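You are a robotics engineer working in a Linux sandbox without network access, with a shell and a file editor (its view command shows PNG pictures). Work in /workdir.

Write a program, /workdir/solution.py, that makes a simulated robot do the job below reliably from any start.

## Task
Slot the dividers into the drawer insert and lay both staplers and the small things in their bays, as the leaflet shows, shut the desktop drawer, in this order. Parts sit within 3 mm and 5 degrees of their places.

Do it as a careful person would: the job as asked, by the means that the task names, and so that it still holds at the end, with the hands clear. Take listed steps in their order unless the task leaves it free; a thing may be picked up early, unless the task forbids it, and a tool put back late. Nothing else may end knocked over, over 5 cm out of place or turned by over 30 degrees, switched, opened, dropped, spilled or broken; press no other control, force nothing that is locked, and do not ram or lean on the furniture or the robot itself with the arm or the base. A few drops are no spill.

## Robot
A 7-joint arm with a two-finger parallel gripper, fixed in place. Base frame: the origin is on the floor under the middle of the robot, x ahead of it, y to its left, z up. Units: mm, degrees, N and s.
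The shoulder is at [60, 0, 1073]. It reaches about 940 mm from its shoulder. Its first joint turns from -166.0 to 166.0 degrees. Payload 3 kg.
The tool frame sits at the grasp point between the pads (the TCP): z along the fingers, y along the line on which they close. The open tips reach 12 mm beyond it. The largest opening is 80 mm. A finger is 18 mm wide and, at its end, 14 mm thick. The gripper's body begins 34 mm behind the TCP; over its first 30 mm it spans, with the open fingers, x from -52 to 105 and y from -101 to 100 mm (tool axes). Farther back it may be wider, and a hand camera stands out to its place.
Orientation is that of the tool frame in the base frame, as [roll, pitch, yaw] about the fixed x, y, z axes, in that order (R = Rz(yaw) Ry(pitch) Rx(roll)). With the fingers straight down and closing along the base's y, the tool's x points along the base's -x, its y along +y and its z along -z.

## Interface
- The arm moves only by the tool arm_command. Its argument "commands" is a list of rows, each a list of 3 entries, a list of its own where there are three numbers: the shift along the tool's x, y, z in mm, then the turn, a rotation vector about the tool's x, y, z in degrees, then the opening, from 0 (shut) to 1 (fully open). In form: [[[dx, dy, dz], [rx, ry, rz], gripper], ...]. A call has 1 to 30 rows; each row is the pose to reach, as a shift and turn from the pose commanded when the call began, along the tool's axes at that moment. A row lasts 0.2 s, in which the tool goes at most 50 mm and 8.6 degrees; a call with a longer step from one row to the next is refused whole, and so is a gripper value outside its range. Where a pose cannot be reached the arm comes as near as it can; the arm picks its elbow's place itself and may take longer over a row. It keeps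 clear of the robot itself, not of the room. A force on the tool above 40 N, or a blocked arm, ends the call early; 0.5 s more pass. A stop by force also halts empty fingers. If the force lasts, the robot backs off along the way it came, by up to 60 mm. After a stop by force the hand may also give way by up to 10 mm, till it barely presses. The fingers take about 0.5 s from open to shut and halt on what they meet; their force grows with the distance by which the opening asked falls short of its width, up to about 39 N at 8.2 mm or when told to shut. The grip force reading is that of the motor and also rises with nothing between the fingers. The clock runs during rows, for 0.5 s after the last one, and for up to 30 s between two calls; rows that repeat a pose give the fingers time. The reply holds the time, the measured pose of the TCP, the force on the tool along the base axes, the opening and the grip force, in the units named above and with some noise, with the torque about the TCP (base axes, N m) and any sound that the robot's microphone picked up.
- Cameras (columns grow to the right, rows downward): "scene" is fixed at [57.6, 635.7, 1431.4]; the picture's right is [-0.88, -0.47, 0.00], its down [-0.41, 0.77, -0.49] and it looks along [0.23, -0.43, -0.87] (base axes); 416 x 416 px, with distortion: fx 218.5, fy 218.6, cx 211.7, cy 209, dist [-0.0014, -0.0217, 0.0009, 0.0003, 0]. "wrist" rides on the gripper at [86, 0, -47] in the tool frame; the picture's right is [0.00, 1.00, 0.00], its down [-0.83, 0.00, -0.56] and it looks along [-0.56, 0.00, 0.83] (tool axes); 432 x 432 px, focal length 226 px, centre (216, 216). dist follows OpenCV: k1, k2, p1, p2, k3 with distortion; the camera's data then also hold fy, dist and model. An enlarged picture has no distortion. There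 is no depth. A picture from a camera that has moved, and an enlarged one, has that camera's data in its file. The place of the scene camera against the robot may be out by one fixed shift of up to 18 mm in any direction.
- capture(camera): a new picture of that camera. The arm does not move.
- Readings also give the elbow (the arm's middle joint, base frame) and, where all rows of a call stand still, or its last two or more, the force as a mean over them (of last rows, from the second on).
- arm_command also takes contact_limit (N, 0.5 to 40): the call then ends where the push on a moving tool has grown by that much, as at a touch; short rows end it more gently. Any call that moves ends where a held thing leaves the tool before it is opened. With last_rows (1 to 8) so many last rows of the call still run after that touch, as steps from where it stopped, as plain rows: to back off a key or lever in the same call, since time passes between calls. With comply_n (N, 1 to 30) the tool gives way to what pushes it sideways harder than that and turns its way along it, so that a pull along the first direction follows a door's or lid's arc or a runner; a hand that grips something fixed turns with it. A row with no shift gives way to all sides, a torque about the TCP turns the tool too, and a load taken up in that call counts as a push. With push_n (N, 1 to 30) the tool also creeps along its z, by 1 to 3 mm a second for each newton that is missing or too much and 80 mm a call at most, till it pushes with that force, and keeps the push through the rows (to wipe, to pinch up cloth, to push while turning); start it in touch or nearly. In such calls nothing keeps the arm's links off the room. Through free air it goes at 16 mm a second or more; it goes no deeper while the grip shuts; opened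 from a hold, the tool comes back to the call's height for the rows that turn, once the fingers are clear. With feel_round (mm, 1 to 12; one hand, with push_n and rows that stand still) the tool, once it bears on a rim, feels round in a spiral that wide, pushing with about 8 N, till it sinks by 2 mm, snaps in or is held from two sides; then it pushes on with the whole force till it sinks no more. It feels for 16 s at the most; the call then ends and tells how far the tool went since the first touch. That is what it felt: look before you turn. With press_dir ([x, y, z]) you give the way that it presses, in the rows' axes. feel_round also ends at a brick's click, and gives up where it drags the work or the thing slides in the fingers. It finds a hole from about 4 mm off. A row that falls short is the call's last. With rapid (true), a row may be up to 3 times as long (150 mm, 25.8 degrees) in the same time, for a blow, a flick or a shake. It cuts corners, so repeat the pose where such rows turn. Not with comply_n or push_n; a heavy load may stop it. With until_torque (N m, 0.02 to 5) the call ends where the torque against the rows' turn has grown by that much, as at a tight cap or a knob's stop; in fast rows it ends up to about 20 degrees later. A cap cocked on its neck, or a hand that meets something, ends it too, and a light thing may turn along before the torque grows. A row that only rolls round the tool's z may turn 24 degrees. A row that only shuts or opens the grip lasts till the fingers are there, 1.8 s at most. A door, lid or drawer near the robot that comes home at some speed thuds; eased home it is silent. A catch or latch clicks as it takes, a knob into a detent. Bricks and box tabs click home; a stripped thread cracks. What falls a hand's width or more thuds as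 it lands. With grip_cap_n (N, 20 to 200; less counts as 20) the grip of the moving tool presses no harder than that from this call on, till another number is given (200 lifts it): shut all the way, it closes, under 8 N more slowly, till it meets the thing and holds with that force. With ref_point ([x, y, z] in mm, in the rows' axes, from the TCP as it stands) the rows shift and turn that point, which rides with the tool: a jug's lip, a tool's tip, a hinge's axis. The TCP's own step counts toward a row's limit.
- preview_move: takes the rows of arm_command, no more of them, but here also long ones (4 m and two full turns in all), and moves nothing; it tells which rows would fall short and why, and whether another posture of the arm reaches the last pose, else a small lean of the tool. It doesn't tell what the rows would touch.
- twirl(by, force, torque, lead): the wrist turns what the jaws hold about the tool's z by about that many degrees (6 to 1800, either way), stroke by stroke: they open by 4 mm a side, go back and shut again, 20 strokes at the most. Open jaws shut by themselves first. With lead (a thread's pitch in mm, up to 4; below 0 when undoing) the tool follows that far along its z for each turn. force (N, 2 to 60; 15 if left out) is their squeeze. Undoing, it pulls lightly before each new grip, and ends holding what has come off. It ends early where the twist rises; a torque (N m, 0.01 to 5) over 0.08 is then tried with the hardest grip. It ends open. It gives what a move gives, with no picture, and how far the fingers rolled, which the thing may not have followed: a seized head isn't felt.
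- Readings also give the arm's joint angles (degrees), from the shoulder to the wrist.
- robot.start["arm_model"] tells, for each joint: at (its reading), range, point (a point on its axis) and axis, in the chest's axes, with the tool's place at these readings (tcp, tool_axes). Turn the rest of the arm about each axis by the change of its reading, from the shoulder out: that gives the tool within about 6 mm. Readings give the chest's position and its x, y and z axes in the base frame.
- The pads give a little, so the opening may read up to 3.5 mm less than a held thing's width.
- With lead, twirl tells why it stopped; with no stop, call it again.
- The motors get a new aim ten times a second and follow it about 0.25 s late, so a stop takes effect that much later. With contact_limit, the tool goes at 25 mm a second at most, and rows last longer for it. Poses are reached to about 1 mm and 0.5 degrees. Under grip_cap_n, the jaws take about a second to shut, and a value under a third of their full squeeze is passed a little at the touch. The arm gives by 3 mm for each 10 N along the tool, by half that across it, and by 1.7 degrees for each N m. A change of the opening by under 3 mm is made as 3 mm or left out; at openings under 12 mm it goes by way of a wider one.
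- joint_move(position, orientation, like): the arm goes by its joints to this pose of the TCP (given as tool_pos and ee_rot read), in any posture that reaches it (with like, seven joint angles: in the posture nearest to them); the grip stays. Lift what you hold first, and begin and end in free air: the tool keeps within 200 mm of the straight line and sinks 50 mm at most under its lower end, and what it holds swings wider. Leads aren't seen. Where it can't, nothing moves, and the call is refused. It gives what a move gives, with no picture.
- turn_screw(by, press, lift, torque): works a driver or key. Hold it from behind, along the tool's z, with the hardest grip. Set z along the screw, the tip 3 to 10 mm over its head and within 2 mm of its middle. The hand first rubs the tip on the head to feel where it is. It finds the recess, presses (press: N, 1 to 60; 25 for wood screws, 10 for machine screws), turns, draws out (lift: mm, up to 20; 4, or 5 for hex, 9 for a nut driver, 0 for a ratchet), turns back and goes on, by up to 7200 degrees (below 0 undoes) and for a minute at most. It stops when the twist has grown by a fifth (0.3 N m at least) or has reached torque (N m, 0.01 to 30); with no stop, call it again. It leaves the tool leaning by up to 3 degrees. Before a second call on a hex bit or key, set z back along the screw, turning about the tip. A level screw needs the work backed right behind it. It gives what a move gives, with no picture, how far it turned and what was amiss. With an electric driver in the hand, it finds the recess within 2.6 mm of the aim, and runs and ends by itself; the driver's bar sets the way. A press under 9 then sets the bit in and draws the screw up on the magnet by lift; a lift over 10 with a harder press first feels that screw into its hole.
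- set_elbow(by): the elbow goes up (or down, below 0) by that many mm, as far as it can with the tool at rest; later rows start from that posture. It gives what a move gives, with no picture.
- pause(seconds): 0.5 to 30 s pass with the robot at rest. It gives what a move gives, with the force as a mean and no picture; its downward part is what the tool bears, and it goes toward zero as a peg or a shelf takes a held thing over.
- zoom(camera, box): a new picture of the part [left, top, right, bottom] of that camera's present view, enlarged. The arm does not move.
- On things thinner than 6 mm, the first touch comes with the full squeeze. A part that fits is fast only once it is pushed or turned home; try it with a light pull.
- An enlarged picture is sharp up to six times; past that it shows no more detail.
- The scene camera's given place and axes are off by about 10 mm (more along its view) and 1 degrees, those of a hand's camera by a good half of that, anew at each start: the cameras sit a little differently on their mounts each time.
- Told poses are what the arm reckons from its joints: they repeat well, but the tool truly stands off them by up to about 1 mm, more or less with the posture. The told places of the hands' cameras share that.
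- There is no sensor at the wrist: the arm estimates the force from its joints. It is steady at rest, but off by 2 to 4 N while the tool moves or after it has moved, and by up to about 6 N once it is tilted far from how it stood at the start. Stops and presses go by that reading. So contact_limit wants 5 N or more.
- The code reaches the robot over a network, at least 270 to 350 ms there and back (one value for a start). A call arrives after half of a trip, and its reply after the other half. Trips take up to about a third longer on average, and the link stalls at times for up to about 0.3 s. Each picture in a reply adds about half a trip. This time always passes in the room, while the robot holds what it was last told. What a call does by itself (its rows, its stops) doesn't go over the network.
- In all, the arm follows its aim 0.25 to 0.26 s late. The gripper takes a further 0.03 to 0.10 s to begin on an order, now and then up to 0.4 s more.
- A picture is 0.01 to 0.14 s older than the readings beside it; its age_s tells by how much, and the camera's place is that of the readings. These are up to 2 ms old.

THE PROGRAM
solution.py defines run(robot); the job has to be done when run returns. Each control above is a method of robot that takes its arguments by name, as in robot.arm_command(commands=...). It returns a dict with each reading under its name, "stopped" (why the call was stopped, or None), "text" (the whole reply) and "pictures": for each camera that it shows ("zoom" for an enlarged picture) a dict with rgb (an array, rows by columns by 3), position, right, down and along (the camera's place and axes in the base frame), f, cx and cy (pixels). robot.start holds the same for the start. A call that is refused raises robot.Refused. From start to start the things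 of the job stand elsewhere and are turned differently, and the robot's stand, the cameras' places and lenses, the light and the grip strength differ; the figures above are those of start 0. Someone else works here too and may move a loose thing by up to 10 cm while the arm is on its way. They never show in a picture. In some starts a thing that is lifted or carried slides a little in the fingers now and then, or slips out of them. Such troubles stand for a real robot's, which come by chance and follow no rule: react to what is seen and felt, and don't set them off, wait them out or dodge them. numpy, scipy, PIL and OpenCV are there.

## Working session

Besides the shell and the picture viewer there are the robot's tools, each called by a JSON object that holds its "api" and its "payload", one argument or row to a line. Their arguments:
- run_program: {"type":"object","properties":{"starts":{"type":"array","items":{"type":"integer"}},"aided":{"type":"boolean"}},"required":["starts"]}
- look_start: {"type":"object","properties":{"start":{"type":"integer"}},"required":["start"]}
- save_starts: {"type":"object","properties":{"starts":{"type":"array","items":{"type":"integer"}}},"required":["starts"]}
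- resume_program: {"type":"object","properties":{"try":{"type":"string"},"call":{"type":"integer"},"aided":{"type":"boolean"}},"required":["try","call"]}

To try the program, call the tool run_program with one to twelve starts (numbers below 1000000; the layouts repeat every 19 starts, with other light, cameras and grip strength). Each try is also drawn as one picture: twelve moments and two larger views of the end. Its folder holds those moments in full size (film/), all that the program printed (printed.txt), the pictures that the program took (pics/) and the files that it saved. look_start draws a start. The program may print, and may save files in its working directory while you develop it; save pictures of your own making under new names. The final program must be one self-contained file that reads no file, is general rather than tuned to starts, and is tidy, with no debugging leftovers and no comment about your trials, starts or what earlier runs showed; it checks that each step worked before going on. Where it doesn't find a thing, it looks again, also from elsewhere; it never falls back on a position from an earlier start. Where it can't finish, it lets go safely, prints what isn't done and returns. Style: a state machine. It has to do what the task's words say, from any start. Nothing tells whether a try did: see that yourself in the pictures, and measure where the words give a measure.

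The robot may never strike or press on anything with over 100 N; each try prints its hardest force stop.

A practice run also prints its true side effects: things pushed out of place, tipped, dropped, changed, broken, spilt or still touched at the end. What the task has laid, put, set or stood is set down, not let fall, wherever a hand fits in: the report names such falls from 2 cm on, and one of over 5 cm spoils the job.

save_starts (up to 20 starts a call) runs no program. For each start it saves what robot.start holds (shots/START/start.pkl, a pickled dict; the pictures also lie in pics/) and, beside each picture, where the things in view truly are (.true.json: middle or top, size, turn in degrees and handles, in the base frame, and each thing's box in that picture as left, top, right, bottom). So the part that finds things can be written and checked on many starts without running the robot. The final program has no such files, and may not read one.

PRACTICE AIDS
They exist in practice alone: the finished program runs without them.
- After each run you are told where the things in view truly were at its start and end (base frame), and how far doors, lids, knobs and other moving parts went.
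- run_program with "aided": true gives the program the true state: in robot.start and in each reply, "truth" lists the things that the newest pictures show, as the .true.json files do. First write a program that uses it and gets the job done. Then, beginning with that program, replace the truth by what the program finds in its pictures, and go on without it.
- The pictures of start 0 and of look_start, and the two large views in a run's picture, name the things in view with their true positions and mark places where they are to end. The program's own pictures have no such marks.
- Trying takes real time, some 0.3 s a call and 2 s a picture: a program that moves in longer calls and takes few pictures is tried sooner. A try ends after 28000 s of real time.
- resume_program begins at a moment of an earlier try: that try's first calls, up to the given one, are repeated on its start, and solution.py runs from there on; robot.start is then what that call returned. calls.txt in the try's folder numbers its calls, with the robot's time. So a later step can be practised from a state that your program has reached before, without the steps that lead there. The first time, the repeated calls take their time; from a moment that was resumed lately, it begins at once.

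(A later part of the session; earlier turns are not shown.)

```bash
    return np.minimum(room[:, :8].min(1), room[:, 8:].min(1) - 2.5)


def pinch_grips(part, pinch):
    """Grips with the fingers closing on one line: tool poses, holds, widths, spans, depths, merits.

    The hand swings about that line and may be canted against it; the part then turns to lie
    flat on the pads as they close.
    """
    length, width, _ = part.size[abs(pinch[:3, :3]).argmax(0)]
    thin = part.kind == "divider"
    cants = range(-50, 51, 10) if width < 6 else range(-20, 21, 5)
    ways = rows(*combinations(range(0, 360, 5), (0, 180), cants))
    ways = ways[lean(part.pose @ pinch @ turn("YZX", *ways.T)) < 51]
    offsets = [offset for offset in OFFSETS if abs(offset) <= (length / 2 - 11 if thin else 0.12 * length)]
    way, offset = combinations(np.arange(len(ways)), offsets)
    middles = pinch @ shift(offset) @ turn("YZ", *ways[way, :2].T)
    normals = part.mesh[:, 2]
    heights = (part.mesh[:, 0] * normals).sum(1) - middles[:, :3, 3] @ normals.T
    slopes = -middles[:, :3, 2] @ normals.T
    entries = np.where(slopes > 0.05, heights / np.maximum(slopes, 0.05), np.inf).min(1)

    k, depth = combinations(np.arange(len(middles)), DEPTHS)
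    entry, cant = entries[k], ways[way[k], 2]
    sine, cosine = np.sin(np.radians(abs(cant))), np.cos(np.radians(cant))
    extra = np.minimum(depth + width / 2 * sine, 2 * entry * cosine) * sine / cosine
    bite = depth - width / 2 * sine
    skin = middles[k] @ shift(z=-entry)
    tools = part.pose @ skin @ turn("x", cant) @ shift(0, np.sign(cant) * extra / 2, depth - TIP)
    holds = inv(skin @ shift(z=depth - TIP))
    merit = (10 * np.minimum(bite / np.clip(entry, 7, 25), 1) - 0.05 * depth - 0.12 * abs(cant)
             - (0.04 if thin else 0.15) * abs(offset[k]) - 0.04 * lean(tools))
    span = width * cosine + extra
    keep = (bite > 0.45 * entry) & (span < 76) & usable(tools)
    return [column[keep] for column in (tools, holds, np.full(len(k), width), span, depth, merit)]


def plan_carry(part, targets, costs, obstacles, most_drop, hold_test=None):
    """The best way to take the part where it lies and set it down at one of the targets, or None."""
    columns = [np.concatenate(group) for group in zip(*(pinch_grips(part, pinch) for pinch in part.pinches))]
    tools, holds, widths, spans, depths, merits = columns
    best, best_score = None, -np.inf
    order = np.argsort(-merits)
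    for batch in np.array_split(order, len(order) // 150 + 1):
        if not len(batch) or merits[batch[0]] - costs.min() < best_score:
            break
        pairs = usable(targets @ inv(holds[batch])[:, None])
        keep = pairs.any(1) & (True if hold_test is None else hold_test(holds[batch]))
        batch, pairs = batch[keep], pairs[keep]
        openings = np.minimum(spans[batch] + np.array([[16], [8], [3]]), 80)
        rooms = np.array([clearance(tools[batch], opening, obstacles) for opening in openings])
        ease = np.where(rooms > 0, np.minimum(rooms, 4) + np.minimum(openings - spans[batch], 12) / 3 - 8, -np.inf)
        own = gaps(tools[batch, None] @ hand_boxes(0)[8:], [part.pose @ part.box]).min(1) > 3
        grip, target = np.nonzero(pairs & (own & np.isfinite(ease.max(0)))[:, None])
        scores = merits[batch[grip]] + 0.5 * ease.max(0)[grip] - costs[target]
        for drop in [drop for drop in DROPS if drop <= most_drop]:
            hopeful = scores - 0.4 * drop > best_score
            grip, target, scores = grip[hopeful], target[hopeful], scores[hopeful]
            if not len(grip):
                break
            releases = shift(z=drop) @ targets[target] @ inv(holds[batch[grip]])
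            room = clearance(releases, widths[batch[grip]] + LET_GO, obstacles)
            totals = np.where(room > 0, scores - 0.4 * drop - 0.02 * lean(releases), -np.inf)
            i = totals.argmax()
            if totals[i] > best_score:
                k, opening = batch[grip[i]], openings[ease[:, grip[i]].argmax(), grip[i]]
                best = Carry(tools[k], holds[k], targets[target[i]], drop, opening, widths[k], depths[k])
                best_score = totals[i]
    return best


def plan_fitting(part, desk):
    """Carry the part straight to its place."""
    def end_in_view(holds):
        corners = apply(holds, CUBE * part.size / 2) - CAMERA[:3, 3]
        return (corners[..., 0] < 0.08 * corners[..., 2]).all(1)

    target, thin = desk.target(part), part.kind == "divider"
    plan = plan_carry(part, target @ part.twins, np.zeros(len(part.twins)), desk.obstacles(part),
                      12 if thin else 28, end_in_view if thin else None)
    return plan and replace(plan, hold=plan.hold @ inv(plan.target) @ target, target=target)


def plan_parking(part, desk):
    """Set the part down on the drawer unit so that it can be taken in a better way.

    A divider is laid flat with its top edge over the unit's front, a thing as upright as can be.
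    """
    if part.kind == "divider":
        twins = np.concatenate([part.twins, turn("z", [180])])
        targets, costs = desk.unit @ shift(0, 101, UNIT_TOP + 2) @ turn("zx", 90, 90) @ twins, np.zeros(len(twins))
    else:
        tilts = [(0, 0)] + [tilt for a in (15, -15, 30, -30, 90, -90) for tilt in ((a, 0), (0, a))
                            if abs(a) < angle_between(UP, part.pose[:3, 2]) - 30]
        k, yaw = combinations(np.arange(len(tilts)), range(0, 360, 30))
        tilts = np.array(tilts)[k]
        frames = turn("z", yaw) @ pose(part.place[:3, :3]) @ turn("xy", *tilts.T)
        depth = abs(frames[:, 1, :3]) @ part.size / 2
        targets = desk.unit @ shift(0, 125 + 0.4 * depth, UNIT_TOP - lowest(part, frames)) @ frames
        costs = 0.15 * abs(tilts).sum(1) + 0.01 * abs(wrap(yaw))
    plan = plan_carry(part, targets, costs, desk.obstacles(part), 8)
    return plan and replace(plan, final=False)


def fingertips(point, headings, opening):
    """Tool poses, upright or leaning, that put the lowest edge of the fingertips level with point."""
    frames = down(*combinations(headings, (0, 10, -10, 20, -20), (0, 10, -10, 20, -20))) @ shift(z=-TIP)
    return shift(*point[:2], point[2] - bottoms(frames[:, None] @ hand_boxes(opening)[:2]).min(1)) @ frames


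def best_stroke(starts, path, opening, obstacles, on_top):
    """Of the start poses, the most upright one with room for the hand all along the path."""
    tools = (path[:, None] @ starts).reshape(-1, 4, 4)
    room = np.where(usable(tools), clearance(tools, opening, obstacles), -1).reshape(len(path), -1).min(0)
    merit = np.where(room > 0, np.minimum(room, 4) - 0.3 * lean(starts) - 0.005 * abs(spin_of(starts)), -np.inf)
    return Stroke(starts[merit.argmax()], path[-1], opening, on_top) if room.max() > 0 else None


def plan_drag(part, desk):
    """Bear on top of a part that lies nearly right: press a divider home, slide a thing to its place."""
    target = desk.target(part)
    frame = max(part.pose @ part.twins, key=lambda twin: np.trace(inv(target) @ twin))
    error = inv(target) @ frame
    yaw = 0.0 if part.kind == "tape" else bearing(error[:3, 0])
    if part.kind == "divider":
        close, change = norm(error[:2, 3]) < 1.5 and error[2, 3] < 18 and abs(yaw) < 2, np.eye(4)
    else:
        close = norm(error[:2, 3]) < 28 and error[2, 3] < 4 and abs(yaw) < 40
        change = shift(*target[:2, 3]) @ turn("z", -yaw) @ shift(*-frame[:2, 3])
    if not close or angle_between(UP, frame[:3, 2]) > 10:
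        return None
    opening = max(part.size[0] - 32, 0.0)
    top = apply(frame, (0, 0, part.size[2] / 2))
    starts = fingertips(top, bearing(frame[:3, 0]) + np.arange(0, 360, 15), opening)
    return best_stroke(starts, np.array([np.eye(4), change]), opening, desk.obstacles(part), True)


def plan_push(part, desk):
    """Push a part that leaves no room for the fingers the shortest way to where it can be taken."""
    obstacles = desk.obstacles(part)
    body = shift(z=2) @ part.pose @ block(*(part.size - 2))
    for distance, axis, sign in itertools.product((30, 55, 85, 120), (1, 0, 2), (1, -1)):
        along = sign * part.pose[:3, axis]
        way = unit(along * (1, 1, 0))
        path = shift(*np.outer(way, np.linspace(0, distance, 8)))
        room = gaps(path @ body, obstacles)
        if (abs(along[2]) > 0.7 or room.min() < min(room[0], 0) - 0.5
                or not desk.holds(part.pose[:3, 3] + (distance + 80) * way)):
            continue
        behind = part.pose[:3, 3] - along * part.size[axis] / 2 - 14 * way - 0.5 * UP
        stroke = best_stroke(fingertips(behind, bearing(way) + np.array([0, 180]), 0.0), path, 0.0, obstacles, False)
        moved = Desk.moved(desk, part, shift(*((distance - 12) * way)))
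        if stroke and (plan_parking(*moved) or plan_fitting(*moved)):
            return stroke
    return None


E
cat > src/60_job.py <<'E'
# ---------------------------------------------------------------------------------------
# The job, as a state machine: each state is a method that returns the next state.
# ---------------------------------------------------------------------------------------

MOST_ROUNDS, MOST_SETBACKS = 10, 25


class State(Enum):
    SURVEY = auto()
    CHOOSE = auto()
    FIND = auto()
    PLAN = auto()
    TAKE = auto()
    SQUARE = auto()
    SLOT = auto()
    LAY = auto()
    NUDGE = auto()
    CHECK = auto()
    RECOVER = auto()
    REVIEW = auto()
    SHUT = auto()
    LEAVE = auto()
    DONE = auto()


class Job:
    def __init__(self, robot):
        self.robot, self.arm, self.desk = robot, Arm(robot), Desk()
        self.eyes = Eyes(self.arm, self.desk)
        self.part = self.action = None
        self.setbacks = self.misses = 0
        self.closing = self.closed = False

    def run(self):
        state = State.SURVEY
        while state is not State.DONE:
            state = self.step(state)
        left = [f"the {part.name} is not in its place" for part in self.desk.parts if not part.placed]
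        left += [] if self.closed else ["the drawer is not shut"]
        print("Not done: " + "; ".join(left) + "." if left else "All parts are in place and the drawer is shut.")

    def step(self, state):
        try:
            return getattr(self, state.name.lower())()
        except (Setback, self.robot.Refused) as trouble:
            print(f"{state.name} ({self.part.name if self.part else 'drawer'}): {trouble}")
            self.setbacks += 1
            if state is State.LEAVE:
                return State.DONE
            return State.RECOVER if self.setbacks < MOST_SETBACKS else State.LEAVE

    @property
    def load(self):
        return (self.action.hold @ self.part.box)[None]

    def survey(self):
        self.eyes.survey()
        return State.CHOOSE

    def choose(self):
        """Take the parts by the leaflet's steps; within a step, put off one that gives trouble."""
        waiting = [part for part in self.desk.parts if not part.placed]
        self.part = min(waiting, key=lambda part: (part.step, part.rounds), default=None)
        if self.part is None:
            return State.REVIEW
        if self.part.kind != "divider":
            for part in waiting[::-1]:
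                if part.pose is None and part is not self.part:
                    self.eyes.find(part)
        return State.FIND

    def find(self):
        if not self.eyes.find(self.part):
            print(f"The {self.part.name} is nowhere in sight.")
            self.part.rounds += MOST_ROUNDS // 2
            return State.CHOOSE if self.part.rounds < MOST_ROUNDS else State.LEAVE
        self.part.placed = self.desk.fits(self.part)
        return State.CHOOSE if self.part.placed else State.PLAN

    def plan(self):
        part = self.part
        part.rounds += 1
        if part.rounds > MOST_ROUNDS:
            return State.LEAVE
        tall = part.kind in ("stapler", "remover")
        planners = [plan_fitting, plan_drag] if tall or part.rounds % 3 == 1 else [plan_drag, plan_fitting]
        for planner in planners + [plan_parking, plan_push]:
            self.action = planner(part, self.desk)
            if self.action:
                return State.TAKE if isinstance(self.action, Carry) else State.NUDGE
        print(f"There is no room to take the {part.name} as it lies.")
        return State.CHOOSE

    def take(self):
        arm, part, carry = self.arm, self.part, self.action
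        arm.opening = carry.opening
        arm.approach(carry.grip @ shift(z=-carry.depth - 12))
        if carry.depth < 5:
            self.feel_down(carry.grip, 3.5)
        else:
            arm.creep(carry.grip, 4)
        arm.set_fingers(0)
        if not 0.85 * carry.width - 1.5 < arm.width < carry.width + 2.5:
            raise Setback(f"the fingers closed to {arm.width:.1f} mm instead of {carry.width:.0f} mm")
        if part.kind != "divider" and not self.eyes.still_there(part):
            raise Setback("it no longer lies where it was seen")
        missed = (inv(arm.pose) @ carry.grip)[:3, 3]
        carry.hold = shift(missed[0], 0, missed[2]) @ carry.hold
        arm.held_width, self.misses = arm.width, 0
        self.desk.racked.pop(part, None)
        arm.move(shift(z=25) @ arm.aim, 8)
        return State.SQUARE if part.kind == "divider" and carry.final else State.LAY

    def feel_down(self, goal, beyond):
        """Go a little past goal; where the fingertips meet the surface, stay just clear of it."""
        arm = self.arm
        if arm.move(goal @ shift(z=beyond), 2, settle=2, touch=6):
            if (inv(arm.pose) @ goal)[2, 3] > 2.5:
                raise Setback("something was in the way")
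            arm.move(shift(z=1) @ arm.aim, 2, settle=2, bearing_on=True)

    def square(self):
        """Stand the held divider on the unit's top: that levels it and tells how deep it hangs."""
        arm, carry = self.arm, self.action
        x, side = combinations((0, 40, -40), (90, -90))
        stands = self.desk.unit @ shift(x, 112, UNIT_TOP + 18) @ turn("z", side)
        tools = stands @ inv(carry.hold)
        effort = abs(spin_of(tools) - spin_of(arm.aim)) + abs(spin_of(tools) - spin_of(carry.release)) + abs(x)
        tool = tools[np.where(within_reach(tools), effort, np.inf).argmin()]
        arm.travel(shift(z=36) @ tool, self.load)
        if not arm.move(shift(z=-12) @ tool, 2.5, settle=2, touch=12):
            raise Setback("the divider did not meet the unit's top")
        carry.hold = inv(tool) @ shift(z=tool[2, 3] - arm.pose[2, 3]) @ tool @ carry.hold
        return State.SLOT

    def slot(self):
        """Start the divider in one slot, lean it on that end, then bring the other end down."""
        arm, part, carry = self.arm, self.part, self.action
        crosses = part.size[1] < 2 * INNER_Y - 10
        tilt, started = (1.0, 33.5) if crosses else (3.0, 28.5)
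        aside = (0.0, 0.7, -0.7)[self.misses % 3]
        self.misses += 1

        def at(along, height, angle):
            bottom = shift(aside, along, height - 18) @ turn("x", angle)
            return carry.target @ bottom @ shift(z=18) @ inv(carry.hold)

        away = -np.sign(apply(inv(carry.hold), CAMERA[:3, 3])[1])
        arm.travel(at(0, 50, 0) if crosses else at(-4, 50, 0), self.load)
        frame = arm.pose @ carry.hold
        slid = fit_held_end(part, arm.view(apply(frame, (0, -away * part.size[1] / 2, 18)), 16), frame)
        if slid is None:
            raise Setback("the divider's end does not show where it should")
        carry.hold = carry.hold @ shift(y=slid)
        arm.move(at(2.5, started + 11, tilt), 10, settle=1)
        arm.creep(at(2.5, started, tilt), 3)
        arm.move(at(-1.5, started, tilt), 2, bearing_on=True)
        arm.creep(at(-1.5, started - 7, tilt), 2, 12)
        arm.creep(at(0, started - 10, 0), 2, 12)
        arm.move(at(0, carry.drop - (0 if carry.drop else 1.5), 0), 3, settle=2, touch=10)
        if arm.pose[2, 3] - carry.release[2, 3] > 4:
            raise Setback("the divider did not go down its slots")
        return self.let_go(12.0)

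    def lay(self):
        arm, carry = self.arm, self.action
        rise = max(RIM + 28 - lowest(self.part, carry.release @ carry.hold), 25)
        arm.travel(shift(z=rise) @ carry.release, self.load)
        arm.move(shift(z=0 if carry.drop else -1.5) @ carry.release, 3, settle=2, touch=7)
        if arm.pose[2, 3] - carry.release[2, 3] > 18:
            raise Setback("it met something on the way down")
        return self.let_go(arm.width + (3.2 if carry.final else 10.0))

    def let_go(self, opening):
        arm = self.arm
        arm.set_fingers(opening)
        if arm.reply["grasp_force"] > 3:
            arm.set_fingers(arm.width + 3.2)
        self.part.pose = self.action.target
        arm.move(arm.aim @ shift(z=-30), 6, bearing_on=True)
        return State.CHECK

    def nudge(self):
        arm, stroke = self.arm, self.action
        arm.opening = stroke.opening
        arm.approach(shift(z=10) @ stroke.start)
        if not stroke.on_top:
            arm.creep(shift(z=3) @ stroke.start)
            self.feel_down(stroke.start, 0.0)
        elif arm.move(shift(z=-22) @ stroke.start, 2, settle=2, touch=12 if self.part.kind == "divider" else 6):
            arm.move(shift(z=-1) @ arm.aim, 2, bearing_on=True)
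        else:
            raise Setback("the fingertips did not meet it")
        arm.move(stroke.change @ arm.aim, 3, 3, settle=2, touch=12)
        self.part.pose = stroke.change @ self.part.pose
        arm.move(shift(z=30) @ arm.aim, 6, bearing_on=True)
        return State.CHECK

    def check(self):
        self.eyes.track_insert()
        return State.FIND

    def recover(self):
        """Free the hand after a setback, then look at what has become of things."""
        arm, part = self.arm, self.part
        if arm.held_width and part.kind == "divider" and 0 < self.misses < 3:
            arm.move(shift(z=30) @ arm.aim, 6, bearing_on=True)
            return State.SQUARE
        self.free_hand()
        if self.desk.insert is None:
            return State.SURVEY
        return State.CHECK if part else State.SHUT if self.closing else State.CHOOSE

    def free_hand(self):
        """Set down on the drawer unit what is held, and draw the fingers back."""
        arm = self.arm
        if arm.held_width:
            arm.move(shift(z=30) @ arm.aim, 6, bearing_on=True)
            tool = self.desk.unit @ shift(0, 140) @ down(180)
            tool = shift(z=UNIT_TOP - bottoms(tool @ self.load).min()) @ tool
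            arm.travel(shift(z=36) @ tool, self.load)
            arm.move(shift(z=-30) @ tool, 2.5, touch=8)
        if arm.held_width or arm.lost:
            frame = arm.pose @ self.action.hold
            over_unit = gaps(shift(*frame[:2, 3], RIM) @ block(1, 1, 1), self.desk.unit @ UNIT_BOXES) < 0
            self.part.pose = shift(z=(UNIT_TOP if over_unit else FLOOR) + 8 - frame[2, 3]) @ frame
        if arm.opening == 0 and arm.width > 1:
            arm.set_fingers(arm.width + 8)
        arm.lost = False
        arm.move(arm.aim @ shift(z=-30), 6, bearing_on=True)

    def review(self):
        """Look over the whole insert once more before the drawer is shut on it."""
        desk = self.desk
        self.eyes.track_insert()
        views = self.eyes.circle_round(apply(desk.insert, (0, 0, RIM)), 160)
        for part in desk.parts:
            part.pose = self.eyes.confirm(part, views)
            if part.pose is None or not desk.fits(part):
                part.pose = desk.target(part)
                part.placed = self.eyes.find(part) and desk.fits(part)
        return State.SHUT if all(part.placed for part in desk.parts) else State.CHOOSE

    def shut(self):
        """Push the drawer's front with the shut fingers, and ease it home."""
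        arm = self.arm
        self.closing, arm.opening = True, 0.0

        def at(y):
            return self.desk.unit @ shift(0, y, 830) @ down(90)

        def reached():
            return apply(inv(self.desk.unit), arm.pose[:3, 3])[1]

        home = 96 - 16 - 9.5
        arm.approach(at(-142))
        if not arm.move(at(home + 8), 4, touch=6):
            raise Setback("the fingers did not meet the drawer's front")
        if reached() < home - 14:
            arm.move(at(home - 12), 5, touch=28)
        arm.move(at(home + 10), 0.8, settle=2, touch=18)
        if reached() < home - 3:
            raise Setback(f"the drawer stopped {home - reached():.0f} mm short")
        self.closed = True
        arm.move(at(home - 15), 5, bearing_on=True)
        return State.LEAVE

    def leave(self):
        self.free_hand()
        self.arm.move(shift(z=max(1000 - self.arm.aim[2, 3], 0)) @ self.arm.aim)
        return State.DONE


def run(robot):
    Job(robot).run()
E
```

```text
(no output)
```

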